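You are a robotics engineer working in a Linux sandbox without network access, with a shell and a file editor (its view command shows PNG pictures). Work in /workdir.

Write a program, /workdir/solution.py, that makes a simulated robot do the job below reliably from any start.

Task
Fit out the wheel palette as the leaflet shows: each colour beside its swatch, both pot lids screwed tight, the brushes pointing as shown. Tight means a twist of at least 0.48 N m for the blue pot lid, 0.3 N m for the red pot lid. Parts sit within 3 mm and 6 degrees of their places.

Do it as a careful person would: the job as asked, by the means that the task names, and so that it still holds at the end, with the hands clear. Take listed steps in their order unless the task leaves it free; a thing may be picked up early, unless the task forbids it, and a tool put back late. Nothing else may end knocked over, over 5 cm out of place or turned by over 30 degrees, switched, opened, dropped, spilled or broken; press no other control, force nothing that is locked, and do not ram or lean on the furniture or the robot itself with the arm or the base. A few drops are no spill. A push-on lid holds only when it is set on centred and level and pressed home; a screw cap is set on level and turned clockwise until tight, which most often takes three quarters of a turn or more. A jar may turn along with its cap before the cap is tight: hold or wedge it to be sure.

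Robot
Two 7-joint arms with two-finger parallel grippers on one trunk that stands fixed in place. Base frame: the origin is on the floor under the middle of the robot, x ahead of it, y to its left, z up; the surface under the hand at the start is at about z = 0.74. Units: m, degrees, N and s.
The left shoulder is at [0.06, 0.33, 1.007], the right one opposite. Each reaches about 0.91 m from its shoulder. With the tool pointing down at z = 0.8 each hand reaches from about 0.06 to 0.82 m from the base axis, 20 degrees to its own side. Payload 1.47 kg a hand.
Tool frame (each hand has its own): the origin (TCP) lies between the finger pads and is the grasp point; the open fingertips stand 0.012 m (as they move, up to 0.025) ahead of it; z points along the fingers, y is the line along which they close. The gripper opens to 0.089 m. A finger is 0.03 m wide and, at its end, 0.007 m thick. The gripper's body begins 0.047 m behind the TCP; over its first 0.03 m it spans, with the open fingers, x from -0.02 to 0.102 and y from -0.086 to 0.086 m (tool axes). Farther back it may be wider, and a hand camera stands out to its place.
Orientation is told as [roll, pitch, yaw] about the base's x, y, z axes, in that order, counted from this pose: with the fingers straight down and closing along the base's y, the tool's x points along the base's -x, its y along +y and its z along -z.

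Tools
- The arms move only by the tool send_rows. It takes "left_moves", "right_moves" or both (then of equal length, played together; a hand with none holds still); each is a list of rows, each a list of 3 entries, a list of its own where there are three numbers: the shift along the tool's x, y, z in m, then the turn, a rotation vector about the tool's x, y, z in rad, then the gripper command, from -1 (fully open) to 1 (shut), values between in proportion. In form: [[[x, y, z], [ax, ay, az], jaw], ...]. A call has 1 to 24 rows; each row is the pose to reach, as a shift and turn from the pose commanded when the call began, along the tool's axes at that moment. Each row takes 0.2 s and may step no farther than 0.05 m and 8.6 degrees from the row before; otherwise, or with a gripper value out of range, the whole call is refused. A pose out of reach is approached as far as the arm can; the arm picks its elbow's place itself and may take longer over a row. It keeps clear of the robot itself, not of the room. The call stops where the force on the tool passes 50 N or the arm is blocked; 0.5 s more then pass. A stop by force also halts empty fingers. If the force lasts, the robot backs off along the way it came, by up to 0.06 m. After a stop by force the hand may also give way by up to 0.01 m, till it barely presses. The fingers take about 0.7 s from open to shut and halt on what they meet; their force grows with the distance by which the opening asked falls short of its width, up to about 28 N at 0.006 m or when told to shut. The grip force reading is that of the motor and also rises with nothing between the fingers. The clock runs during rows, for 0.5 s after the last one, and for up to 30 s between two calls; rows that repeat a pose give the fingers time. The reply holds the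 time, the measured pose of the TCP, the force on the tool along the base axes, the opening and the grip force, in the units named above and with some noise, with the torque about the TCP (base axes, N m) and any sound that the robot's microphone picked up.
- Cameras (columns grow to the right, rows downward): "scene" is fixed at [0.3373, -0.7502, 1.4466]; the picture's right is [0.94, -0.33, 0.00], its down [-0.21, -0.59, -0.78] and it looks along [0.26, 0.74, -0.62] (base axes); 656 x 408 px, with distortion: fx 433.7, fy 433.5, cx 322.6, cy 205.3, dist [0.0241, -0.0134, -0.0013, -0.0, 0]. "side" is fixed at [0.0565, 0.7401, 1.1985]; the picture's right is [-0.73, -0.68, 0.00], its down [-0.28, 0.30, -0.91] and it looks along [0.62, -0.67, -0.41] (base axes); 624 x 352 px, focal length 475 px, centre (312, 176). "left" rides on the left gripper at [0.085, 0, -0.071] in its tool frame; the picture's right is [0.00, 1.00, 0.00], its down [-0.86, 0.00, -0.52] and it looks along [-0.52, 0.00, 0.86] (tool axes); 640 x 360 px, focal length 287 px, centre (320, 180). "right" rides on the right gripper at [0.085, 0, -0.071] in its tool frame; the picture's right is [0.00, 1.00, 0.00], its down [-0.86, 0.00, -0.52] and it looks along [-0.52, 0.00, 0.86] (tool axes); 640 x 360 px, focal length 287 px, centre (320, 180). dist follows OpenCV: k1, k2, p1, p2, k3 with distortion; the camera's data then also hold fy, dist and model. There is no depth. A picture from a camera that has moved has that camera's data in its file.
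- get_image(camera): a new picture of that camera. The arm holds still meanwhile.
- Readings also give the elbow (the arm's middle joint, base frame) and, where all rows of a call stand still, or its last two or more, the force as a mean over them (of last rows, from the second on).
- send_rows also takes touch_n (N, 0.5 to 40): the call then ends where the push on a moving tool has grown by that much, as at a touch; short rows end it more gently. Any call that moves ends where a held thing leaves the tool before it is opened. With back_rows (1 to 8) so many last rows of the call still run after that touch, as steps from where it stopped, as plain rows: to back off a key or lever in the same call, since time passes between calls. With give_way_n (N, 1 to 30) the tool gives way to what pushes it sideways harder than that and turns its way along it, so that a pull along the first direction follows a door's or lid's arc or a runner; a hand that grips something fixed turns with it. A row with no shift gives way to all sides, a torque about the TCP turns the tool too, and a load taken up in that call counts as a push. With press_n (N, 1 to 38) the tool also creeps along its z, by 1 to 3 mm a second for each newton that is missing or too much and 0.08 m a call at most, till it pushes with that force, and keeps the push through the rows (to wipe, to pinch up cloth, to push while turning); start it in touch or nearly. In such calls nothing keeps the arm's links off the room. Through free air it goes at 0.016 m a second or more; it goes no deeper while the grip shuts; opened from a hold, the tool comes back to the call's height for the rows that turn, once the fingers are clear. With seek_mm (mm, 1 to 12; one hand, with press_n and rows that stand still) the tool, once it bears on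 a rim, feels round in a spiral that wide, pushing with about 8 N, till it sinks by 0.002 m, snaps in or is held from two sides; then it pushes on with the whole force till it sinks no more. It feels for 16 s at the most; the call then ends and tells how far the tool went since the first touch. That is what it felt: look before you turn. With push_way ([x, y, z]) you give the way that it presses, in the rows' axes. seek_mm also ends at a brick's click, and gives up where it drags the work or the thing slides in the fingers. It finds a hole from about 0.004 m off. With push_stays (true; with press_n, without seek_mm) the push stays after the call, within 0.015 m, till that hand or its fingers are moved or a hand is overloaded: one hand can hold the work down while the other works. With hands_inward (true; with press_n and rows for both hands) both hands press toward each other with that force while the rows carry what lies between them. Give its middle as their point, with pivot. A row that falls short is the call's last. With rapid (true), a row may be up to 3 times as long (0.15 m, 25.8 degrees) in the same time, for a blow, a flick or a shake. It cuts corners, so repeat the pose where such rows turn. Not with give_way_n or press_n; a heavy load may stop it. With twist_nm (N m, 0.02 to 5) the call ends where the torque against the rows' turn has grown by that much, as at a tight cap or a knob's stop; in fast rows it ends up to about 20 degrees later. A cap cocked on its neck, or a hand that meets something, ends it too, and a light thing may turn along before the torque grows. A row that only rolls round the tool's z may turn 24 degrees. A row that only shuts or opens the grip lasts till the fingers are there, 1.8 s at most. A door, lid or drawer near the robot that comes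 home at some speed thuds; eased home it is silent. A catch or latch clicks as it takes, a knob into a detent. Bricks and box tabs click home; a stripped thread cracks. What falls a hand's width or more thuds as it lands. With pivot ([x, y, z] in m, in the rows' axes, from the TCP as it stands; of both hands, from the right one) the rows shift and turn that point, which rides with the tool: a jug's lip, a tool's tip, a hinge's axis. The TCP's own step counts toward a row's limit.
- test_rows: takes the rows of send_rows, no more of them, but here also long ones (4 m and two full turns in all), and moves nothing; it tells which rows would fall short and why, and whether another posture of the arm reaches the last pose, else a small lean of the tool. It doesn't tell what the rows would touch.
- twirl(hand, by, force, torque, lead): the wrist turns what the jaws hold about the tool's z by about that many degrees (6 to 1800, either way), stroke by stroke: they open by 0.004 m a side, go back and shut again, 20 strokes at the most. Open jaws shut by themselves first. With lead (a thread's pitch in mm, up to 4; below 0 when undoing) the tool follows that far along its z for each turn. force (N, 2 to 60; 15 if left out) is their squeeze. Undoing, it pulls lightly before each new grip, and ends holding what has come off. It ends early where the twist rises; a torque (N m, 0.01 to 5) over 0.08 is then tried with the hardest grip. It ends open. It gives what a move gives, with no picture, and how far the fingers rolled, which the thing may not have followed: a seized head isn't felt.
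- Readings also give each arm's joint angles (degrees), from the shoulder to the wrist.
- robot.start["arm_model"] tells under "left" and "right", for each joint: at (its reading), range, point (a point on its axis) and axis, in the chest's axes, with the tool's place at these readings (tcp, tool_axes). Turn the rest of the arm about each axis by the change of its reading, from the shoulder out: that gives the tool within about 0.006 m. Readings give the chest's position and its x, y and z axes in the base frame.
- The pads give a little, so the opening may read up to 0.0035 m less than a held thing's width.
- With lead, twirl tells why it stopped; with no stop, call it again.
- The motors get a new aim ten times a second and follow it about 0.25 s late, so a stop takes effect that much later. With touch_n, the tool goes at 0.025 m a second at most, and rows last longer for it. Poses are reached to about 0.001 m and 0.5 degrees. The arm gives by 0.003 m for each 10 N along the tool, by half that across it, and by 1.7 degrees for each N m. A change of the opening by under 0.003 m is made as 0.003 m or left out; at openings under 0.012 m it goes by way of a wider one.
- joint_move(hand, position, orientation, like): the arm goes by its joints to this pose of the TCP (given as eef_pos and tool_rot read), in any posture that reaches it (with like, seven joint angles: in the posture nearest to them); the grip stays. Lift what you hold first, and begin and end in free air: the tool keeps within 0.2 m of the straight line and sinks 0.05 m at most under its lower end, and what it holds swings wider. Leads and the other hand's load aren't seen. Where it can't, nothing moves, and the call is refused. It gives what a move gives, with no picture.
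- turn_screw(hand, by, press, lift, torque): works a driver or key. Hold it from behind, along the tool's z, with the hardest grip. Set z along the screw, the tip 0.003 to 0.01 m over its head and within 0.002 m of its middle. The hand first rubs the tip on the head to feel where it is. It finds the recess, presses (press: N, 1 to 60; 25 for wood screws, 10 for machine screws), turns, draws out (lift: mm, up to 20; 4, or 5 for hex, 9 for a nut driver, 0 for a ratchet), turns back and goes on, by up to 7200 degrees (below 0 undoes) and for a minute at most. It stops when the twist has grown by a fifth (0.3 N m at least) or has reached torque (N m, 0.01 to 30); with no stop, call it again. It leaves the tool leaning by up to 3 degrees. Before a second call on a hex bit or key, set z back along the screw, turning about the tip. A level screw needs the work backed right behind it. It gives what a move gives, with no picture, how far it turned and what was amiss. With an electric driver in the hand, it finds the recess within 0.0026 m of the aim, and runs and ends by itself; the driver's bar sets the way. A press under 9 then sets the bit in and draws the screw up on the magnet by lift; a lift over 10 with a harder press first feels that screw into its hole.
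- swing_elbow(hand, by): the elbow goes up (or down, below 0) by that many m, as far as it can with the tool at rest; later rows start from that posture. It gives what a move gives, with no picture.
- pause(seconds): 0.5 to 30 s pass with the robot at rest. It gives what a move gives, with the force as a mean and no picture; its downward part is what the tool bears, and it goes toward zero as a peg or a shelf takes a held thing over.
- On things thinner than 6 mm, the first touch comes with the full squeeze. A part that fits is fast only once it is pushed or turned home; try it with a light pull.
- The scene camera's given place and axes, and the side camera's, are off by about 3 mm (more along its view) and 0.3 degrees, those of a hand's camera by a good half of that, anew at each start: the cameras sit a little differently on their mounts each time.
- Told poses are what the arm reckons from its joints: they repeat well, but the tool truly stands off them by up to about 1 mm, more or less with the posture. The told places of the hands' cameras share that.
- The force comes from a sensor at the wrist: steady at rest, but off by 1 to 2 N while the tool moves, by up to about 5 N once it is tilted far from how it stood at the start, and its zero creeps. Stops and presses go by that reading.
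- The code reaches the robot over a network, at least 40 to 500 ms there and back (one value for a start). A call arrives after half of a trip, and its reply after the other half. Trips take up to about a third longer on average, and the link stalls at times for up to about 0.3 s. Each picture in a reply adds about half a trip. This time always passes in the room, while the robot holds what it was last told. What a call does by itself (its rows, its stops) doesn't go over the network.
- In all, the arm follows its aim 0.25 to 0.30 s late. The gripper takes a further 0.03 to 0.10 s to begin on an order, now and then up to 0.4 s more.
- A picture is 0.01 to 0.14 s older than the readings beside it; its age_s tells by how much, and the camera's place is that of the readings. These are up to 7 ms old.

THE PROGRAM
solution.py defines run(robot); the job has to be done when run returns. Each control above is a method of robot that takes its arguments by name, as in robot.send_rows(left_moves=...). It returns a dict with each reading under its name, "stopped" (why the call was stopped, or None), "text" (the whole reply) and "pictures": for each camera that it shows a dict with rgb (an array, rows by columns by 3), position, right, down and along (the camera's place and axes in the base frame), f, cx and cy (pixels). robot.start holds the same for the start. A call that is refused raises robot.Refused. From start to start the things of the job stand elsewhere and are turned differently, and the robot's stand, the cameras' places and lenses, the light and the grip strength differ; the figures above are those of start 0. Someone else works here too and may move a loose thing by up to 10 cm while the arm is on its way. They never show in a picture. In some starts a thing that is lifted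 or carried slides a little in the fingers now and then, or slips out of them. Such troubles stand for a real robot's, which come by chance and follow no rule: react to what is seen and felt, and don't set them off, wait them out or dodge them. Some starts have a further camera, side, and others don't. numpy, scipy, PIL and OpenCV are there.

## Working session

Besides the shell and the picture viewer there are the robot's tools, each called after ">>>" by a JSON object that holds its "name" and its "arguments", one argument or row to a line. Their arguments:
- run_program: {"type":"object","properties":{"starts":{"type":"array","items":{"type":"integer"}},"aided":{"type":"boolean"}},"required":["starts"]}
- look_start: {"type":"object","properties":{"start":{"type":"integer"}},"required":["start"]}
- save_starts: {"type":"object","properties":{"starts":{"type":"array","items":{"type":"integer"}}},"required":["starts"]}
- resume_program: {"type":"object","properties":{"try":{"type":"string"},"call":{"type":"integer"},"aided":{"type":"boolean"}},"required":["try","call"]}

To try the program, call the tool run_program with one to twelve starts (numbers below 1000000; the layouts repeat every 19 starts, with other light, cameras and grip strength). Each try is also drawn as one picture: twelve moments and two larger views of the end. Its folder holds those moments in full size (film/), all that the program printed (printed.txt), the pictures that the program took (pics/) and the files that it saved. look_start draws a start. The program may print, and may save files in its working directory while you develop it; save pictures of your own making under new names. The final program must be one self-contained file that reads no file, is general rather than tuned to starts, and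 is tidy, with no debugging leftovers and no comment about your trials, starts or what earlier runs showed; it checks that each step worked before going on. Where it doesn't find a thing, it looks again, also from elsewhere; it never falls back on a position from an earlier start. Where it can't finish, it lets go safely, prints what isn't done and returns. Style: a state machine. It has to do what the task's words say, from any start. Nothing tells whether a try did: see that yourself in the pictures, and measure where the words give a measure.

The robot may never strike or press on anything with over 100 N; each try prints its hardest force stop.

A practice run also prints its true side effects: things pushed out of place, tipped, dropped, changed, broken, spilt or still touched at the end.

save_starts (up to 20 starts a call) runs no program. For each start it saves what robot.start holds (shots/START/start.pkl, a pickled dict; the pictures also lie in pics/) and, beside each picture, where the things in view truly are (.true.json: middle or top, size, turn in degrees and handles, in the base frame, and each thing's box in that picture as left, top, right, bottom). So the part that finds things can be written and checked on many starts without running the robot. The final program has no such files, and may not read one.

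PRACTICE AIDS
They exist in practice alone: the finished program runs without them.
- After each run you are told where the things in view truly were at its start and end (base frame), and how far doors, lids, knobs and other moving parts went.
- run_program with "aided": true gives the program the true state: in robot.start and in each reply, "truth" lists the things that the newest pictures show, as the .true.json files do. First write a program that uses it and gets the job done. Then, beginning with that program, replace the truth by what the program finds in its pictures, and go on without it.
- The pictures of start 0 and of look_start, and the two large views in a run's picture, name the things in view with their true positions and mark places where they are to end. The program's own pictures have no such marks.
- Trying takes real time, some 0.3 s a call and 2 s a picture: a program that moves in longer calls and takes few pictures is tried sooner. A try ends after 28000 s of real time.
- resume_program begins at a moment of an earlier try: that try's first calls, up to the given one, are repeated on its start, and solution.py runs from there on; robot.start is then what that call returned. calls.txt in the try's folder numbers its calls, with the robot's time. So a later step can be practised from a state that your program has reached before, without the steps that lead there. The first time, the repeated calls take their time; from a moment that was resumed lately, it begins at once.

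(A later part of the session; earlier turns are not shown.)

```bash
cd /workdir && cat src/a_base.py src/b_kit.py
```

```text
"""Fit out the wheel palette: colour cakes, mixing cup, pots, lids, tape roll and brushes.

The hand cameras find the palette and the parts by fitting their outlines. One part after
the other is then grasped, carried, seated by touch and checked in a picture.
Lengths are in metres and angles in degrees; a pose is a 4 x 4 matrix in the base frame.
"""
import enum
from dataclasses import dataclass, field, replace
from functools import cache, partial

import cv2
import numpy as np
from scipy.spatial.transform import Rotation

# ---------------------------------------------------------------------------- geometry

UP = np.array([0.0, 0.0, 1.0])
TOOL_DOWN = np.diag([-1.0, 1.0, -1.0, 1.0])


def unit(vectors):
    return vectors / (np.linalg.norm(vectors, axis=-1, keepdims=True) + 1e-12)


def dot(a, b):
    return np.sum(a * b, axis=-1)


def angle_between(a, b):
    return np.degrees(np.arccos(np.clip(dot(unit(a), unit(b)), -1, 1)))


def heading(angle):
    """Level unit vectors at these angles from the x axis."""
    angle = np.radians(angle)
    return np.stack([np.cos(angle), np.sin(angle), np.zeros_like(angle)], axis=-1)


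def bearing(vector):
    return np.degrees(np.arctan2(vector[1], vector[0]))


def shift(x=0.0, y=0.0, z=0.0):
    pose = np.eye(4)
    pose[:3, 3] = x, y, z
    return pose


def turn(vector):
    """The pose that is turned by this rotation vector."""
    pose = np.eye(4)
    pose[:3, :3] = Rotation.from_rotvec(np.radians(vector)).as_matrix()
    return pose


def rotation_of(pose):
    """The rotation vector of a pose."""
    return np.degrees(Rotation.from_matrix(pose[:3, :3]).as_rotvec())


def difference(start, end):
    """Shift and rotation vector from one pose to another, along the axes of the first."""
    step = np.linalg.inv(start) @ end
    return step[:3, 3], rotation_of(step)


def apply(pose, points):
    return np.asarray(points) @ pose[:3, :3].T + pose[:3, 3]


def about(point, motion):
    """A motion that is made about this point instead of the origin."""
    return shift(*point) @ motion @ shift(*-np.asarray(point))


def raised(pose, height):
    return shift(z=height) @ pose


def grid(*axes):
    return np.stack(np.meshgrid(*axes, indexing="ij"), axis=-1).reshape(-1, len(axes))

# ---------------------------------------------------------------------------- the kit

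TABLE_TOP, MAT_THICKNESS, PLATE_THICKNESS = 0.74, 0.008, 0.014
MAT_HALF, PLATE_HALF = (0.16, 0.395), (0.165, 0.109)

# Colours as a camera sees them, with the table as white.
COLOURS = {
    "pink": (1.22, 0.67, 0.95), "red": (1.06, 0.27, 0.265), "orange": (1.22, 0.64, 0.22),
    "yellow": (1.32, 1.13, 0.19), "black": (0.23, 0.22, 0.24), "grey": (0.82, 0.84, 0.89),
    "brown": (0.535, 0.315, 0.24), "beige": (1.075, 0.905, 0.6), "green": (0.28, 0.77, 0.3),
    "teal": (0.21, 0.95, 1.0), "blue": (0.245, 0.39, 1.04), "purple": (0.63, 0.33, 0.86),
}
POT_COLOURS = {"red": (0.95, 0.23, 0.23), "blue": (0.22, 0.42, 0.95)}

# The palette's frame lies on its plate: x runs toward the clips, y toward the blue socket.
HUB = np.array([-0.058, 0.0, 0.0])
WHEEL = {name: 30.0 * k for k, name in enumerate(COLOURS)}
WELLS = {name: HUB + 0.083 * heading(angle) for name, angle in WHEEL.items()}
SOCKETS = {"red": (0.078, -0.072, 0.0), "blue": (0.078, 0.072, 0.0)}
SOCKET_INNER, SOCKET_OUTER, SOCKET_HEIGHT = 0.02475, 0.02725, 0.008
PEG = (0.078, 0.0, 0.0)
CLIP_ROWS, CLIP_PLACES = {"red": 0.126, "black": 0.152}, (0.02, -0.06)

TIGHT = {"red": 0.3, "blue": 0.48}
THREAD_PITCH, LID_LOOSE = 0.003, 0.041


def circle(radius, z=0.0, count=36):
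    return radius * heading(np.arange(count) * 360 / count) + z * UP


def rectangle(half_x, half_y, z=0.0):
    return np.array([(half_x, half_y, z), (-half_x, half_y, z), (-half_x, -half_y, z), (half_x, -half_y, z)])


def line_edge(start, end, bright=0, spacing=0.002):
    """An edge: rows of point, tangent and its brighter side (1 left, -1 right, 0 unknown)."""
    start, end = np.asarray(start, float), np.asarray(end, float)
    count = max(2, round(np.linalg.norm(end - start) / spacing))
    points = start + np.outer((np.arange(count) + 0.5) / count, end - start)
    return np.column_stack([points, np.tile(unit(end - start), (count, 1)), np.full(count, bright)])


def arc_edge(radius, z, bright=0, first=0.0, last=360.0, centre=0.0):
    count = max(3, round(np.radians(last - first) * max(radius / 0.0022, 5)))
    angles = first + (last - first) * (np.arange(count) + 0.5) / count
    points = centre + radius * heading(angles) + z * UP
    return np.column_stack([points, heading(angles + 90), np.full(count, bright)])


def box_edges(half, low, high, eye, centre=0.0, bright=0, spacing=0.002):
    """The silhouette of a flat box: the foot of walls that face the eye, the top of the others."""
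    corners = rectangle(*half) + centre
    edges = []
    for start, end in zip(corners, np.roll(corners, -1, axis=0)):
        z = low if dot(np.cross(end - start, UP), eye - start) > 0 else high
        edges.append(line_edge(start + z * UP, end + z * UP, bright, spacing))
    return np.vstack(edges)


def mat_edges(eye):
    return box_edges(MAT_HALF, -MAT_THICKNESS, 0.0, eye, spacing=0.008)


def palette_edges(eye, empty_sockets=()):
    edges = [box_edges((SOCKET_OUTER,) * 2, 0.0, SOCKET_HEIGHT, eye, centre, -1) for centre in SOCKETS.values()]
    edges += [box_edges((SOCKET_INNER,) * 2, SOCKET_HEIGHT, 0.0, eye, centre, 1) for centre in empty_sockets]
    for angle in WHEEL.values():
        for side, radius in ((1, 0.038), (-1, 0.0625)):
            border = heading(angle + 12.9 * side)
            edges.append(arc_edge(radius, 0.0, side, angle - 11, angle + 11, HUB))
            edges.append(line_edge(HUB + 0.04 * border, HUB + 0.061 * border, side, 0.003))
    return np.vstack(edges)


def wall(inner, outer):
    """The convex pieces of a wall between two closed outlines."""
    return list(np.stack([inner, outer, np.roll(inner, 1, axis=0), np.roll(outer, 1, axis=0)], axis=1))


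def palette_tops():
    """The top faces of the plate, the peg, the clips and the walls of all seats."""
    tops = [rectangle(*PLATE_HALF), PEG + circle(0.0112, 0.02)]
    tops += [centre + rectangle(0.0086, 0.004, 0.02) for centre in grid(list(CLIP_ROWS.values()), CLIP_PLACES, [0.0])]
    tops += wall(HUB + circle(0.0285, 0.005, 20), HUB + circle(0.0305, 0.005, 20))
    for centre in WELLS.values():
        tops += wall(centre + circle(0.0165, 0.006, 12), centre + circle(0.0187, 0.006, 12))
    for centre in SOCKETS.values():
        tops += wall(*(centre + rectangle(half, half, SOCKET_HEIGHT) for half in (SOCKET_INNER, SOCKET_OUTER)))
    return tops


@dataclass(eq=False)
class Shape:
    """A body of revolution about its z axis, possibly on a square foot."""
    profile: list             # (z, radius) from bottom to top
    rims: list                # (z, radius, bright) circles that show as edges
    skin: np.ndarray          # points at which its colour shows
    grips: tuple              # where the fingertips may reach: heights, or depths past a lying axis
    grip_width: float
    foot: tuple = None        # half width and height of the square foot
    lying: bool = False       # it rests and is fitted with its axis level
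    hollow: bool = False      # it goes over its seat, not into it
    mouth: int = 0            # 1 if only its top face is recessed, -1 if only its bottom face

    def __post_init__(self):
        self.z, self.r = np.transpose(self.profile)
        self.radius = self.r.max()
        self.middle = UP * (self.z[0] + self.z[-1]) / 2
        self.solids = [np.vstack([circle(r, z, 20) for z, r in np.linspace(low, high, 2 + 8 * self.lying)])
                       for low, high in zip(self.profile, self.profile[1:])]
        if self.foot:
            half, height = self.foot
            self.solids.append(np.vstack([rectangle(half, half), rectangle(half, half, height)]))
        self.hull = np.vstack(self.solids)

    def edges(self, eye):
        """The edges that an eye at this place may see."""
        edges = [arc_edge(r, z, bright) for z, r, bright in self.rims]
        distance = np.hypot(*eye[:2])
        for (z0, r0), (z1, r1) in zip(self.profile, self.profile[1:]):
            if z1 - z0 > 0.004 and distance > r0:
                spread = np.degrees(np.arccos(r0 / distance))
                for side in heading(bearing(eye) + np.array([spread, -spread])):
                    edges.append(line_edge(r0 * side + z0 * UP, r1 * side + z1 * UP))
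        if self.foot:
            edges.append(box_edges((self.foot[0],) * 2, 0.0, self.foot[1], eye))
        return np.vstack(edges)

    def reversed(self, pose):
        """This pose with the body's ends swapped; a brush's handle stays where it is."""
        return pose @ about(UP * HANDLE_MIDDLE if self.lying else self.middle, turn((0, 180, 0)))

    def contains(self, points):
        x, y, z = np.moveaxis(points, -1, 0)
        inside = np.hypot(x, y) < np.interp(z, self.z, self.r, 0, 0) - 0.0002
        if self.foot:
            inside |= (np.maximum(abs(x), abs(y)) < self.foot[0] - 0.0002) & (z < self.foot[1])
        return inside & (z < self.z[-1] - 0.0002)


CAKE = Shape([(0, 0.015), (0.016, 0.015)], [(0, 0.01455, 0), (0.0159, 0.01495, 0)],
             circle(0.008, 0.014, 16), (0.008, 0.0095, 0.011), 0.03, mouth=1)
CUP = Shape([(0, 0.027), (0.022, 0.027)], [(0, 0.0268, 0), (0.0217, 0.0271, 1), (0.0217, 0.0242, -1)],
            circle(0.014, 0.003, 16), (0.009, 0.012, 0.015), 0.054, mouth=1)
TAPE = Shape([(0, 0.021), (0.018, 0.021)], [(0, 0.021, 0), (0.018, 0.021, 0), (0.018, 0.0124, 0)],
             circle(0.0162, 0.018, 16), (0.007, 0.0095, 0.012), 0.041, hollow=True)
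POT = Shape([(0, 0.021), (0.034, 0.021), (0.0341, 0.0195), (0.045, 0.0195)],
            [(0.045, 0.0195, 0), (0.045, 0.0165, 0)],
            circle(0.014, 0.02, 16), (0.018, 0.023), 0.042, foot=(0.0238, 0.004))
LID = Shape([(0, 0.0233), (0.0125, 0.0233)], [(0, 0.0233, 0), (0.0119, 0.0233, 0)],
            circle(0.012, 0.012, 16), (0.0028, 0.0045, 0.0065), 0.047, hollow=True, mouth=-1)
BRUSH = Shape([(-0.088, 0.0027), (-0.076, 0.0048), (0.036, 0.0048), (0.045, 0.004), (0.0451, 0.0034),
               (0.068, 0.0027), (0.076, 0.0032), (0.09, 0.0005)],
              [(-0.088, 0.0027, 0), (0.045, 0.0039, 0), (0.068, 0.0028, 0)],
              np.outer(np.linspace(-0.07, 0.03, 16), UP), (0.007, 0.0035), 0.01, lying=True)
BRUSH_GRIP, HANDLE_MIDDLE = -0.012, -0.0215


@dataclass(eq=False)
class Part:
    name: str
    step: int                 # its step on the leaflet
    shape: Shape
    colour: tuple
    place: np.ndarray         # its pose on the palette
    depth: float              # how far it sinks from the rim of its seat to that pose
    torque: float = 0.0       # the twist that makes a lid tight
    pot: "Part" = None        # and the pot that it closes
    pose: np.ndarray = None   # where it was last seen, or None
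    views: list = field(default_factory=list)   # pictures since it last moved
    seated: bool = False
    turned: float = 0.0       # how far a lid has been screwed on
    twist: float = 0.0        # and the twist that it has taken
    recess_limit: float = 0.0   # after a tumble, the contrast from which a face counts as recessed
    attempts: int = 0

    @property
    def middle(self):
        return apply(self.pose, self.shape.middle)

    @property
    def done(self):
        return self.seated and self.twist >= self.torque

    def sunk(self, turned):
        """How far a lid has run down its thread after this turn."""
        return min(self.depth, THREAD_PITCH * turned / 360)


def kit():
    """All parts with their steps, as the leaflet shows them."""
    steps = {2: "pink red orange yellow", 3: "green teal blue purple", 4: "black grey brown beige"}
    parts = [Part(f"{name} cake", step, CAKE, COLOURS[name], shift(*WELLS[name]), 0.0055)
             for step, names in steps.items() for name in names.split()]
    parts.append(Part("mixing cup", 5, CUP, (0.85, 0.89, 0.93), shift(*HUB), 0.0045))
    for name, colour in POT_COLOURS.items():
        socket = shift(*SOCKETS[name])
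        pot = Part(f"{name} pot", 6, POT, colour, socket, SOCKET_HEIGHT)
        parts += [pot, Part(f"{name} lid", 7, LID, colour, raised(socket, LID_LOOSE), 0.004, TIGHT[name], pot)]
    parts.append(Part("tape roll", 8, TAPE, (1.135, 1.03, 0.74), shift(*PEG), 0.02))
    for name, row in CLIP_ROWS.items():
        place = shift(row, 0.0, 0.017) @ turn((-90, 0, 0))
        parts.append(Part(f"{name} brush", 9, BRUSH, COLOURS[name], place, 0.008))
    return parts


class Relief:
    """A height map, drawn from (height, outline) prisms."""
    ORIGIN, SIZE, CELL = np.array([0.1, -0.9]), (1000, 1700), 0.001

    def __init__(self, floor, prisms):
        self.cells = np.full(self.SIZE, floor, np.float32)
        for height, outline in sorted(prisms, key=lambda prism: prism[0]):
            corners = np.round((outline[:, :2] - self.ORIGIN)[:, ::-1] / self.CELL * 16).astype(np.int32)
            cv2.fillConvexPoly(self.cells, cv2.convexHull(corners), float(height), shift=4)

    def height(self, points, margin=0.0):
        """The greatest height within the margin of each point."""
        index = np.round((points[..., :2] - self.ORIGIN) / self.CELL).astype(int)
        index = np.clip(index, 0, np.subtract(self.SIZE, 1))
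        cells, span = self.cells, round(margin / self.CELL)
        if span and index.size:
            flat = index.reshape(-1, 2)
            low, high = np.maximum(flat.min(axis=0) - span, 0), flat.max(axis=0) + span + 1
            kernel = cv2.getStructuringElement(cv2.MORPH_ELLIPSE, (2 * span + 1,) * 2)
            cells, index = cv2.dilate(cells[low[0]:high[0], low[1]:high[1]], kernel), index - low
        return cells[index[..., 0], index[..., 1]]


class World:
    """What is known about the table: mat, palette, brush rest and parts."""

    def __init__(self):
        self.palette = self.mat = None
        self.rests = {}           # for each brush, its pose on the rest
        self.parts = kit()
        self.palette_tops = palette_tops()

    @property
    def table(self):
        if self.palette is None:
            return TABLE_TOP
        return self.palette[2, 3] - PLATE_THICKNESS - MAT_THICKNESS

    def goal(self, part):
        goal = self.palette @ part.place
        if part.pot and part.pot.seated:
            goal[:2, 3] = part.pot.pose[:2, 3]
        return raised(goal, -part.sunk(part.turned))

    def move_palette(self, palette):
        for part in self.parts:
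            if part.seated:
                part.pose, part.views = palette @ np.linalg.inv(self.palette) @ part.pose, []
        self.palette = palette

    def covered(self, part):
        return any(other.pot is part and other.seated for other in self.parts)

    def put(self, part, pose, views=()):
        """Note where a part is, and whether that is its place."""
        part.pose, part.views, part.seated = pose, list(views), False
        if pose is None:
            return
        goal = self.goal(part)
        offset = part.middle - apply(goal, part.shape.middle)
        near = np.hypot(*offset[:2]) < 0.0027 and abs(offset[2]) < 0.0025
        slipped = part.shape.lying and abs(dot(offset, goal[:3, 2])) > 0.0017     # the clips let a brush slide
        part.seated = bool(near and not slipped and angle_between(pose[:3, 2], goal[:3, 2]) < 6)
        if not part.seated:
            part.turned = part.twist = 0.0
        off_plate = np.any(abs(apply(np.linalg.inv(self.palette), part.middle)[:2]) > PLATE_HALF)
        if part.shape.lying and off_plate and part.middle[2] > self.table + 0.025:
            self.rests[part] = shift(*pose[:3, 3]) @ turn(UP * (bearing(pose[:3, 2]) - 90))

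    def relief(self, without=None):
        """The height map of all that is known, except for one part."""
        prisms = []

        def add(pose, outline):
            points = apply(pose, outline)
            prisms.append((points[:, 2].max(), points))

        if self.mat is not None:
            add(self.mat, rectangle(*MAT_HALF))
            for back in np.arange(0.0, 0.16, 0.01):     # the leaflet leans back behind the mat
                add(self.mat @ shift(MAT_HALF[0] + 0.028 + back), rectangle(0.01, 0.22, 0.02 + 1.9 * back))
        if self.palette is not None:
            for top in self.palette_tops:
                add(self.palette, top)
        for rest in self.rests.values():
            add(rest, rectangle(0.024, 0.06, -0.018) + (0, -0.02, 0))
            for along in CLIP_PLACES:
                add(rest, rectangle(0.012, 0.005, 0.004) + (0, along, 0))
        for part in self.parts:
            if part is not without and part.pose is not None:
                for solid in part.shape.solids:
                    add(part.pose, solid)
        return Relief(self.table, prisms)
```

```bash
cd /workdir && cat src/c_vision.py
```

```text
# ---------------------------------------------------------------------------- vision

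LOCKED = 1e-7
MOUNT_SPREAD = (0.0015, 0.0015, 0.003, 0.15, 0.15, 0.15)
MARCH = np.geomspace(0.001, 0.08, 20)
OPEN_VIEW = Relief(0.0, [])
FINE = (4, 3, 3, 2, 1.5)      # how far the rounds of a fine fit look for edges, in pixels


class Lens:
    """What is learnt about a hand camera: the error of its mount and its colour cast."""

    def __init__(self):
        self.mount = np.eye(4)
        self.cast = None


class View:
    """A hand camera's picture, with the table as white and the fingers masked."""

    def __init__(self, picture, lens, tool, width):
        self.lens, self.tool = lens, tool
        self.told = shift(*picture["position"])
        axes = np.column_stack([picture["right"], picture["down"], picture["along"]])
        self.told[:3, :3] = Rotation.from_matrix(axes).as_matrix()
        self.focal, self.centre = picture["f"], np.array([picture["cx"], picture["cy"]]) - 0.5

        rgb = picture["rgb"].astype(np.float32)
        grey = rgb.mean(axis=2)
        low, high = np.percentile(grey, (60, 90))
        white = np.median(rgb[(grey >= low) & (grey <= high)], axis=0)
        if lens.cast is None:
            lens.cast = white / white.mean()
        self.image = rgb / (lens.cast * white.mean())
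        light = cv2.GaussianBlur(self.image ** 2.2, (0, 0), 0.7)
        level = 1.6 * cv2.blur(cv2.dilate(light, np.ones((9, 9), np.uint8)), (3, 3)) + 0.05
        self.slopes = [cv2.Sobel(light, -1, 1 - k, k, scale=0.125) / level for k in (0, 1)]

        self.clear = np.zeros(grey.shape, np.float32)
        self.clear[6:-6, 6:-6] = 1
        for side in (-1, 1):
            for section in ([(0, 0), (0.008, 0), (0.012, 0.036), (0, 0.036)],
                            [(0, 0.03), (0.012, 0.03), (0.04, 0.06), (0.05, 0.08), (-0.004, 0.08), (-0.004, 0.06)]):
                self.mask(apply(tool, [(x, side * (width / 2 + out), fingertip(width) - back)
                                       for x in (-0.016, 0.016) for out, back in section]))

    def mask(self, points):
        """Leave out what lies behind the hull of these points."""
        outline = cv2.convexHull(np.round(self.project(points)).astype(np.int32))
        cv2.fillConvexPoly(self.clear, outline, 0)
        cv2.polylines(self.clear, [outline], True, 0, 6)

    @property
    def camera(self):
        return self.told @ self.lens.mount

    @property
    def eye(self):
        return self.camera[:3, 3]

    def project(self, points):
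        local = apply(np.linalg.inv(self.camera), points)
        return self.focal * local[..., :2] / np.maximum(local[..., 2:], 1e-3) + self.centre

    @staticmethod
    def sample(image, pixels):
        pixels = np.atleast_2d(pixels).astype(np.float32)
        flat = pixels.ndim == 2
        values = cv2.remap(image, pixels[None] if flat else pixels, None, cv2.INTER_LINEAR)
        return values[0] if flat else values

    def shows(self, points):
        return self.sample(self.clear, self.project(points)) > 0.99

    def outline(self, edges_for, pose, relief, contains=None):
        """Those of a model's edges that nothing hides from this camera."""
        eye = apply(np.linalg.inv(pose), self.eye)
        edges = edges_for(eye)
        sight = edges[:, None, :3] + unit(eye - edges[:, :3])[:, None] * MARCH[:, None]
        world = apply(pose, sight)
        aside = np.linalg.norm((world - world[:, :1])[..., :2], axis=2) > 1.2 * relief.CELL
        hidden = aside & (relief.height(world) > world[..., 2] + 0.0015)
        if contains:
            hidden |= contains(sight)
        return edges[~hidden.any(axis=1) & self.shows(apply(pose, edges[:, :3]))]

    def crossings(self, edges, pose):
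        """The points of a model's edges, and the picture's directions across them."""
        points, tangents = apply(pose, edges[:, :3]), edges[:, 3:6] @ pose[:3, :3].T
        along = unit(self.project(points + 1e-5 * tangents) - self.project(points))
        return points, along[:, ::-1] * (1, -1)

    def strength(self, edges, probes, across):
        """How steeply the picture changes across each edge, at each of its probe pixels."""
        slope = sum(self.sample(self.slopes[k], probes) * across[:, k, None, None] for k in (0, 1))
        return np.sqrt(np.mean(slope ** 2, axis=2)) * (edges[:, 6:] * slope.sum(axis=2) >= 0)

    def match(self, edges, pose, reach):
        """Look across each model edge, up to `reach` pixels, for an edge in the picture.

        Gives the model's points, their gradients (pixels across the edge for each metre
        that they move), the offsets found in pixels and how distinct those edges are.
        """
        points, across = self.crossings(edges, pose)
        pixels, across = self.project(points)[:, None], across[:, None]
        gradients = dot(self.project(points[:, None] + 1e-5 * np.eye(3)) - pixels, across) / 1e-5
        offsets = np.arange(-reach - 0.5, reach + 0.6, 0.5)
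        strength = self.strength(edges, pixels + offsets[:, None] * across, across[:, 0])
        before, here, after = strength[:, :-2], strength[:, 1:-1], strength[:, 2:]
        distinct = distinctness(here) * (here > before) * (here >= after)
        merit = distinct * here ** 0.3 * np.exp(-0.7 * (offsets[1:-1] / reach) ** 2)
        best = np.arange(len(edges)), merit.argmax(axis=1)
        between = 0.25 * (after - before) / np.maximum(2 * here - before - after, 1e-6)
        return points, gradients, offsets[1:-1][best[1]] + np.clip(between[best], -0.25, 0.25), distinct[best]


def distinctness(strength):
    return strength ** 2 / (strength ** 2 + 0.03 ** 2)


def moments(gradients, levers):
    """Rows that take a shift and a turn in degrees to the pixels by which the edges move."""
    return np.hstack([gradients, np.radians(np.cross(levers, gradients))])


def trust(offsets, distinct, reach):
    """Robust weights of matched edges."""
    return distinct / (1 + (offsets / (0.3 * reach)) ** 2) / reach ** 2


def support(offsets, distinct):
    """The share of an outline that the picture bears out."""
    return float(np.mean(distinct * np.exp(-0.5 * (offsets / 0.9) ** 2))) if len(offsets) else 0.0


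def on_level(slide, spin):
    """The spread of a pose that can only slide and spin on a level surface."""
    return slide, slide, LOCKED, LOCKED, LOCKED, spin


def fit(edges_for, pose, views, relief, spread, reaches, contains=None, middle=(0, 0, 0), axes=np.eye(4), focus=np.inf):
    """Fit a model's edges to the pictures; gives its pose and the support for it.

    `spread` is how far the pose may be off, as shifts along and turns about `axes`.
    Edges count less where they lie farther than `focus` from the point `middle`.
    """
    anchor = shift(*apply(pose, middle))
    anchor[:3, :3] = axes[:3, :3]
    relative, change = np.linalg.inv(anchor) @ pose, np.zeros(6)
    stiffness = np.diag(np.asarray(spread, float) ** -2.0)
    for count, reach in enumerate(reaches):
        if count % 3 == 0:
            outlines = [(view, view.outline(edges_for, pose, relief, contains)) for view in views]
            outlines = [(view, edges) for view, edges in outlines if len(edges) > 8]
        if not outlines:
            return pose, 0.0
        matches = [view.match(edges, pose, reach) for view, edges in outlines]
        points, gradients, offsets, distinct = map(np.concatenate, zip(*matches))
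        levers = points - apply(pose, middle)
        rows = moments(gradients @ axes[:3, :3], levers @ axes[:3, :3])
        nearness = 1 / (1 + dot(levers, levers) / focus ** 2)
        step = np.zeros(6)
        for _ in range(3):
            weighted = rows.T * nearness * trust(offsets - rows @ step, distinct, reach)
            step = np.linalg.solve(weighted @ rows + stiffness, weighted @ offsets - stiffness @ change)
        change += step
        pose = anchor @ shift(*change[:3]) @ turn(change[3:]) @ relative
    return pose, support(offsets - rows @ step, distinct)


def calibrate(palette, views, relief):
    """Fit the palette's pose and the mounts of both cameras together."""
    lenses = list(dict.fromkeys(view.lens for view in views))
    spread = np.concatenate([(0.02, 0.02, 0.0005, LOCKED, LOCKED, 5)] + [MOUNT_SPREAD] * len(lenses))
    stiffness, start, change = np.diag(spread ** -2.0), palette, np.zeros(len(spread))
    for reach in (10, 8, 7, 6, 5, 4, 3, 2, 2, 1.5, 1.5):
        normal, pull = stiffness.copy(), -stiffness @ change
        for view in views:
            edges = view.outline(palette_edges, palette, relief)
            if len(edges) < 30:
                continue
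            points, gradients, offsets, distinct = view.match(edges, palette, reach)
            rows, column = np.zeros((len(points), len(spread))), 6 + 6 * lenses.index(view.lens)
            rows[:, :6] = moments(gradients, points - palette[:3, 3])
            own = view.camera[:3, :3]
            rows[:, column:column + 6] = -moments(gradients @ own, (points - view.eye) @ own)
            weighted = rows.T * trust(offsets, distinct, reach)
            information, demand = weighted @ rows, weighted @ offsets
            # The arm stands a little off its told pose, differently in each picture.
            own = slice(column, column + 6)
            wobble = np.diag(np.repeat([0.0004, 0.05], 3) ** -2.0)
            absorbed = information[:, own] @ np.linalg.inv(information[own, own] + wobble)
            normal += information - absorbed @ information[own]
            pull += demand - absorbed @ demand[own]
        change += np.linalg.solve(normal, pull)
        palette = shift(*change[:3]) @ about(start[:3, 3], turn(change[3:6])) @ start
        for lens, error in zip(lenses, change[6:].reshape(-1, 6)):
            lens.mount = shift(*error[:3]) @ turn(error[3:])
    return palette


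def saturation(colour):
    return angle_between(np.asarray(colour), np.ones(3))


def colour_distance(colours, colour):
    """How far seen colours are from a known one, in spreads; light may vary much more than hue."""
    hue = angle_between(colours + 0.02, np.add(colour, 0.02))
    light = np.log((np.linalg.norm(colours, axis=-1) + 0.02) / np.linalg.norm(colour))
    return np.hypot(hue / (3.5 + 0.12 * saturation(colour)), (light + 0.1) / 0.35)


def likeness(colours, colour):
    return np.exp(-0.5 * (colour_distance(colours, colour) / 1.5) ** 2).astype(np.float32)


class Mosaic:
    """The pictures joined into one map of a level plane."""
    CELL = 0.002

    def __init__(self, views, z, low=(0.2, -0.8), high=(0.96, 0.62)):
        xs, ys = (np.arange(first, last, self.CELL) for first, last in zip(low, high))
        self.points = grid(xs, ys, [z]).reshape(len(xs), len(ys), 3)
        total, weights = np.zeros(self.points.shape), np.full(self.points.shape[:2], 1e-9)
        for view in views:
            pixels, distance = view.project(self.points), np.linalg.norm(view.eye - self.points, axis=2)
            inside = view.sample(cv2.blur(view.clear, (15, 15)) * view.clear, pixels)
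            weight = inside ** 4 * ((view.eye[2] - z) / distance) ** 8 * (0.3 / distance) ** 4
            total += weight[..., None] * view.sample(view.image, pixels)
            weights += weight
        self.seen = weights > 1e-4
        self.image = np.where(self.seen[..., None], total / weights[..., None], 1).astype(np.float32)

    def mean(self, values, offsets):
        """For each cell, the mean of the values at these offsets from it."""
        cells = np.round(offsets[:, :2] / self.CELL).astype(int)
        span = abs(cells).max()
        kernel = np.zeros((2 * span + 1,) * 2, np.float32)
        np.add.at(kernel, tuple((cells + span).T), 1 / len(cells))
        return cv2.filter2D(values, -1, kernel)

    def best_pose(self, score_at, yaws):
        """The level pose that scores highest, given a map of scores for each yaw."""
        score, yaw = max(((score_at(turn(UP * yaw)), yaw) for yaw in yaws), key=lambda pair: pair[0].max())
        return shift(*self.points.reshape(-1, 3)[score.argmax()]) @ turn(UP * yaw), float(score.max())

    def peaks(self, score, allowed, count):
        """The cells of the highest local maxima."""
        score = (score * (allowed & self.seen)).astype(np.float32)
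        cells = np.argwhere((score == cv2.dilate(score, np.ones((13, 13), np.uint8))) & (score > 0.005))
        return [tuple(cell) for cell in cells[np.argsort(-score[tuple(cells.T)])[:count]]]


def find_palette(views, z):
    """The palette's pose from the order of its swatches, or None."""
    mosaic = Mosaic(views, z)
    maps = {name: cv2.blur(likeness(mosaic.image, colour), (5, 5)) for name, colour in COLOURS.items()}

    def score_at(spin):
        steps = {name: np.round(apply(spin, 0.05 * heading(angle))[:2] / mosaic.CELL).astype(int)
                 for name, angle in WHEEL.items()}
        return sum(np.roll(maps[name], -step, axis=(0, 1)) for name, step in steps.items()) / len(maps)

    pose, score = mosaic.best_pose(score_at, np.arange(0, 360, 4))
    pose, quality = fit(palette_edges, pose @ shift(*-HUB), views, OPEN_VIEW, on_level(0.01, 5), (8, 6, 5, 4, 3, 2))
    note('palette score', round(score, 2), round(quality, 2))  # dbg
    return pose if score > 0.55 or (score > 0.3 and quality > 0.3) else None


def find_mat(views, z, relief):
    """The mat's pose, from its green against the table."""
    mosaic = Mosaic(views, z)
    green = np.log(mosaic.image[..., 1] + 0.05) - np.log(mosaic.image[..., 0] + 0.05)
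    green, border = np.clip(green, -0.05, 0.2), mat_edges(UP)
    inward = 0.008 * np.cross(UP, border[:, 3:6])

    def score_at(spin):
        return (mosaic.mean(green, apply(spin, border[:, :3] + inward))
                - mosaic.mean(green, apply(spin, border[:, :3] - inward)))

    pose = mosaic.best_pose(score_at, np.arange(-12, 13, 2))[0]
    return fit(mat_edges, pose, views, relief, on_level(0.01, 2), (8, 6, 4, 3, 2))[0]


def fit_part(shape, pose, views, relief, spread, reaches, axes=np.eye(4)):
    return fit(shape.edges, pose, views, relief, spread, reaches, shape.contains, shape.middle, axes)


def seen_colour(shape, pose, views):
    """The median colour of a part at this pose, or None if no picture shows it."""
    points = apply(pose, shape.skin)
    colours = [colour for view in views for colour in view.sample(view.image, view.project(points))[view.shows(points)]]
    return np.median(colours, axis=0) if len(colours) > 3 else None


def best_views(views, point, count=4):
    """The pictures that show this point largest and from most nearly above."""
    showing = [view for view in views if view.shows(point + circle(0.012, count=4)).sum() > 2]
    return sorted(showing, key=lambda view: np.linalg.norm(view.eye - point) ** 2 / (view.eye - point)[2])[:count]


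def tilt_of(shape, pose):
    """How far a part leans from the way in which it is fitted."""
    return abs(angle_between(pose[:3, 2], UP) - (90 if shape.lying else 0))


def turn_on_spot(shape, pose, vector):
    """This pose, turned about the part's middle by a rotation vector in the base frame."""
    return about(apply(pose, shape.middle), turn(vector)) @ pose


def levelled(shape, pose):
    """This pose with its axis upright; a part that is known to be upside down stays so."""
    axis = pose[:3, 2]
    upright = -UP if shape.mouth and axis[2] < -0.7 else UP
    return turn_on_spot(shape, pose, unit(np.cross(axis, upright)) * angle_between(axis, upright))


def resting(shape, pose, floor):
    """This pose, moved up or down until its lowest point is at the floor's height."""
    return raised(pose, floor - apply(pose, shape.hull)[:, 2].min())


def round_seeds(part, mosaic, allowed):
    """Rough poses at which the mosaic has a round outline of the part's size about its colour."""
    shape, tones = part.shape, np.log(cv2.GaussianBlur(mosaic.image, (0, 0), 0.6) + 0.12)
    slopes = [cv2.Sobel(tones, -1, k, 1 - k, scale=0.125) for k in (0, 1)]
    roundness = 0.0
    for outward in circle(1.0, count=16):
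        strength = np.sqrt(np.mean((slopes[0] * outward[0] + slopes[1] * outward[1]) ** 2, axis=2))
        edge = cv2.dilate(distinctness(strength).astype(np.float32), np.ones((3, 3), np.uint8))
        roundness += mosaic.mean(edge, outward[None] * shape.radius) / 16
    score = roundness ** 3 * mosaic.mean(likeness(mosaic.image, part.colour), shape.skin)
    return [shift(*mosaic.points[cell] - shape.middle) for cell in mosaic.peaks(score, allowed, 6)]


def bar_seeds(part, mosaic, allowed):
    """Rough poses of a brush, from a bar of its handle's colour."""
    like, handle = likeness(mosaic.image, part.colour), np.outer(np.linspace(-0.064, 0.064, 33), UP)
    spins = [turn(UP * yaw) @ turn((-90, 0, 0)) for yaw in range(0, 180, 4)]

    def score(spin):
        beside = [mosaic.mean(like, apply(spin, handle + (across, 0, 0))) for across in (-0.012, 0.012)]
        return mosaic.mean(like, apply(spin, handle)) - np.maximum(*beside)

    scores = np.array([score(spin) for spin in spins])
    return [shift(*mosaic.points[cell]) @ spins[scores[(..., *cell)].argmax()] @ shift(z=-HANDLE_MIDDLE)
            for cell in mosaic.peaks(scores.max(axis=0), allowed, 2)]


def scan(shape, pose, views, relief, shifts):
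    """Of these shifts of a pose, the one that lays its outline on the most edges."""
    total = np.zeros(len(shifts))
    for view in views:
        edges = view.outline(shape.edges, pose, relief, shape.contains)[::2]
        if len(edges) > 4:
            points, across = view.crossings(edges, pose)
            total += distinctness(view.strength(edges, view.project(points[:, None] + shifts), across)).sum(axis=0)
    return shift(*shifts[total.argmax()]) @ pose


def ground_gap(shape, pose, relief):
    """The least height of a part over the ground beneath it."""
    points = apply(pose, np.vstack([shape.hull * (k, k, 1) for k in (0.9, 0.65)]))
    return float(np.min(points[:, 2] - relief.height(points)))


def rate(part, pose, views, relief, spread):
    """Fit a part near this pose; gives its pose and a score up to 1 for outline and colour."""
    shape = part.shape
    pose, quality = fit_part(shape, pose, views, relief, spread, (5, 4, 3, 3, 2, 1.5))
    colour = seen_colour(shape, pose, views)
    if colour is None or not (shape.lying or -0.005 < ground_gap(shape, pose, relief) < 0.007):
        return pose, 0.0
    return pose, quality * float(likeness(colour, part.colour)) ** 0.3


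def best_of(results):
    return max(results, key=lambda result: result[1])


def match_brush(part, seed, views, relief):
    """Fit a brush near a rough pose, either way round, level or else with one end raised."""
    shape, results = part.shape, []
    shifts = grid(np.arange(-5, 6) / 1000, np.arange(-3, 4) * 0.003, np.arange(-8, 9) * 0.002) @ seed[:3, :3].T
    for slope in (0, -6, 6, -12, 12, -20, 20):
        start = scan(shape, seed @ turn((slope, 0, 0)), views, relief, shifts)
        for _ in range(2):
            pose, score = rate(part, start, views, relief, (0.01, 0.01, 0.01, 4, 4, 5))
            results.append((pose, score - 0.03 * bool(slope)))
            start = shape.reversed(pose)
    return best_of(results)


def match_round(part, seed, views, relief):
    """Fit a round part near a rough pose, level or else leaning."""
    shape, middle = part.shape, apply(seed, part.shape.middle)
    spin = 25 if shape.foot else LOCKED
    steps = np.arange(-0.7, 0.71, 0.07) * shape.radius * (1.5 if shape.foot else 1)
    ground = relief.height(middle + np.vstack([np.zeros(3), circle(shape.radius, count=12)]))
    heights = {ground[0], np.median(ground), ground.min(), ground.max()}
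    if part.pot and part.pot.pose is not None and np.hypot(*(middle - part.pot.middle)[:2]) < shape.radius:
        heights.add(part.pot.pose[2, 3] + LID_LOOSE)
    level = levelled(shape, seed)
    starts = [scan(shape, resting(shape, level, height), views, relief, grid(steps, steps, [0.0])) for height in heights]
    flat = best_of(rate(part, turn_on_spot(shape, start, UP * yaw), views, relief, on_level(0.01, spin))
                   for start in starts for yaw in ((0, 30, 60) if shape.foot else (0,)))
    steady = abs(relief.height(flat[0][:3, 3]) - apply(flat[0], shape.hull)[:, 2].min()) < 0.001
    if flat[1] > 0.6 and steady and np.ptp(ground) < 0.002:
        return flat

    leans = [rotation_of(seed @ np.linalg.inv(level)), *22 * heading(np.arange(0, 360, 60))]
    if flat[1] < 0.45:
        leans += [*90 * heading(np.arange(0, 360, 30)), *55 * heading(np.arange(0, 360, 45))]
    base = shift(*middle - apply(flat[0], shape.middle)) @ flat[0]
    lowest = ground.min() if np.ptp(ground) < 0.03 else np.median(ground)
    shifts = grid(steps[2:-2:2], steps[2:-2:2], [0.0, 0.004])
    starts = [scan(shape, resting(shape, turn_on_spot(shape, base, lean), lowest), views[:2], relief, shifts) for lean in leans]
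    leaning = best_of(rate(part, start, views, relief, (0.01, 0.01, 0.004, 12, 12, 12 if tilt_of(shape, start) > 45 else spin))
                      for start in starts)
    note('      flat %.2f steady %d lean %.2f tilt %.0f' % (flat[1], steady, leaning[1], tilt_of(shape, leaning[0])))  # dbg
    leans_clearly = 6 < tilt_of(shape, leaning[0]) < 174
    return leaning if leans_clearly and leaning[1] > flat[1] + 0.09 * steady else flat


def match_part(part, seed, views, relief):
    """The best pose of a part near a rough one, and its score."""
    match = match_brush if part.shape.lying else match_round
    return match(part, seed, best_views(views, apply(seed, part.shape.middle)), relief)


def find_part(world, part, views, low, high, on_plate, least):
    """The best match for a part within a rectangle of the table, if it scores this much; else None."""
    shape, relief = part.shape, world.relief(without=part)
    height = {CUP: 0.028, BRUSH: 0.032, POT: 0.024}.get(shape, 0.019)
    levels = [(height, 0.05 if shape.lying else 0.015)]     # of the part's top and, at most, of the ground there
    if on_plate:
        levels += [(height + PLATE_THICKNESS, 0.034), (0.011 if shape.lying else height + 0.03, np.inf)]
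        levels += [(height + PLATE_THICKNESS + LID_LOOSE, np.inf)] * bool(part.pot)
    found, score = None, least
    for top, highest in levels:
        mosaic = Mosaic(views, world.table + top, low, high)
        allowed = relief.height(mosaic.points, 0.0 if shape.lying else 0.006) < world.table + highest
        for seed in (bar_seeds if shape.lying else round_seeds)(part, mosaic, allowed):
            pose, quality = match_part(part, seed, views, relief)
            note('   seed', part.name, np.round(seed[:3, 3], 3), np.round(pose[:3, 3], 4), round(tilt_of(shape, pose)), round(quality, 2))  # dbg
            if quality > score and is_likeliest(world, part, pose, views):
                found, score = pose, quality
            if score > 0.55 and not shape.lying:
                break
        if score > 0.55:
            break
    part.score = score  # dbg
    return found


def is_likeliest(world, part, pose, views):
    """Whether no other part of the same shape has a colour nearer to that seen at this pose."""
    colour = seen_colour(part.shape, pose, best_views(views, apply(pose, part.shape.middle)))
    rivals = [other for other in world.parts if other.shape is part.shape]
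    return colour is not None and min(rivals, key=lambda other: colour_distance(colour, other.colour)) is part


def track_palette(world, views, place=(0, 0, 0), focus=np.inf):
    """Bring the palette's pose up to date, best near a place on it; False if it isn't thereabouts."""
    empty = [part.place[:3, 3] for part in world.parts if part.shape is POT and not part.seated]
    edges_for, relief, best, score = partial(palette_edges, empty_sockets=empty), world.relief(), None, 0.35
    for spread, reaches in ((on_level(0.002, 0.3), ()), (on_level(0.01, 3), (14, 12, 10, 8, 6, 5))):
        pose, quality = fit(edges_for, world.palette, views, relief, spread, reaches + FINE, middle=place, focus=focus)
        note('   palette', round(quality, 2), np.round((apply(pose, place) - apply(world.palette, place))[:2] * 1e3, 1), round(bearing(pose[:3, 0]) - bearing(world.palette[:3, 0]), 2))  # dbg
        if quality > score:
            best, score = pose, quality + 0.1
        if quality > 0.55:
            break
    if best is not None:
        world.move_palette(best)
    return best is not None


def sight(world, part, pose, views):
    """The part's pose if these pictures show it within 3 mm of this one; else None."""
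    shape = part.shape
    spread = on_level(0.002, 3 if shape.foot or angle_between(pose[:3, 2], UP) > 45 else LOCKED)
    fitted, quality = fit_part(shape, pose, views, world.relief(without=part), spread, FINE)
    colour = seen_colour(shape, fitted, views)
    offset = np.linalg.norm(apply(fitted, shape.middle) - apply(pose, shape.middle))
    note('   sight', part.name, round(quality, 2), np.round((apply(fitted, shape.middle) - apply(pose, shape.middle))[:2] * 1e3, 1), colour if colour is None else round(float(colour_distance(colour, part.colour)), 1))  # dbg
    alike = colour is not None and colour_distance(colour, part.colour) < 3.5
    return fitted if alike and quality > 0.33 and offset < 0.003 else None


def update_parts(world, views, low, high, on_plate):
    """Within a rectangle of the table, look for the parts that are unknown or have left their poses.

    A part that was seated counts as seated until it is seen elsewhere.
    """
    def in_doubt(part):
        if part.pose is None:
            return True
        inside = np.all((low < part.middle[:2]) & (part.middle[:2] < high)) and not world.covered(part)
        showing = best_views(views, part.middle, 2)
        return bool(inside and showing) and sight(world, part, part.pose, showing) is None

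    keep_world(world, views, low, high, on_plate)  # dbg
    doubtful = [part for part in world.parts if in_doubt(part)]
    for part in doubtful:
        if not part.seated:
            part.pose = None
    for part in sorted(doubtful, key=lambda part: (part.shape is CAKE, -saturation(part.colour), part.colour[0])):
        pose = find_part(world, part, views, low, high, on_plate, 0.5 if part.seated else 0.4)
        if pose is not None:
            world.put(part, pose, best_views(views, apply(pose, part.shape.middle)))
        note('   found', part.name, None if pose is None else (np.round(part.middle, 4), round(tilt_of(part.shape, pose)), round(part.score, 2), int(part.seated)))  # dbg


def fit_held(shape, expected, view, wobble):
    """The pose of a part in the fingers, which may have let it slide or turn between them."""
    across = unit(view.tool[:3, 1] * (1, 1, 0))
    axes = np.eye(4)
    axes[:3, :3] = np.column_stack([np.cross(across, UP), across, UP])
    spin, middle = 3 if shape.foot else LOCKED, apply(expected, shape.middle)
    kept = fit_part(shape, expected, [view], OPEN_VIEW, (0.002, 0.001, 0.0001, LOCKED, wobble, spin), FINE, axes)
    if shape.lying:     # seen from its end, it shows neither its height nor its lean
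        note('   held', round(kept[1], 2), np.round((apply(kept[0], shape.middle) - middle) @ axes[:3, :3] * 1e3, 1))  # dbg
        return kept[0]
    slides = grid(np.arange(-0.012, 0.0125, 0.001), [0.0], np.arange(-0.012, 0.0005, 0.001)) @ axes[:3, :3].T
    starts = [scan(shape, turn_on_spot(shape, expected, across * lean), [view], OPEN_VIEW, slides) for lean in (-12, 0, 12)]
    slid = best_of(fit_part(shape, start, [view], OPEN_VIEW, (0.004, 0.001, 0.004, LOCKED, 8, spin), FINE, axes)
                   for start in starts)
    note('   held', *[(round(q, 2), np.round((apply(p, shape.middle) - middle) @ axes[:3, :3] * 1e3, 1), np.round(rotation_of(p @ np.linalg.inv(expected)) @ axes[:3, :3], 1)[1:]) for p, q in (kept, slid)])  # dbg
    if slid[1] < kept[1] + 0.15:
        return kept[0]
    # One picture tells distance poorly: the part has sunk by no more than explains its shift in it.
    move, ray = apply(slid[0], shape.middle) - middle, (middle - view.eye) / (view.eye - middle)[2]
    level = move + move[2] * ray
    sunk = np.clip(-move[2], 0.0, max(0.0, -dot(level, ray) / dot(ray[:2], ray[:2])))
    return shift(*level + sunk * ray - move) @ slid[0]


def recess_contrast(part, pose, view):
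    """How clearly the top face shows an inner wall near its far edge; None if it is seen too flat or steep."""
    shape = part.shape
    top = UP * shape.z[-1]
    eye = apply(np.linalg.inv(pose), view.eye) - top
    if not 25 < angle_between(eye, UP) < 60:
        return None
    inward = np.arange(0.005, 0.0009, -0.0002)
    points = top + (shape.radius - inward)[:, None, None] * heading(bearing(-eye) + np.arange(-35, 36, 5))
    tones = np.log(view.sample(view.image, view.project(apply(pose, points))) @ unit(np.square(part.colour)) + 0.02).mean(axis=1)
    face = inward > 0.0029
    return float(abs(tones - np.polyval(np.polyfit(inward[face], tones[face], 1), inward))[~face].max())
```

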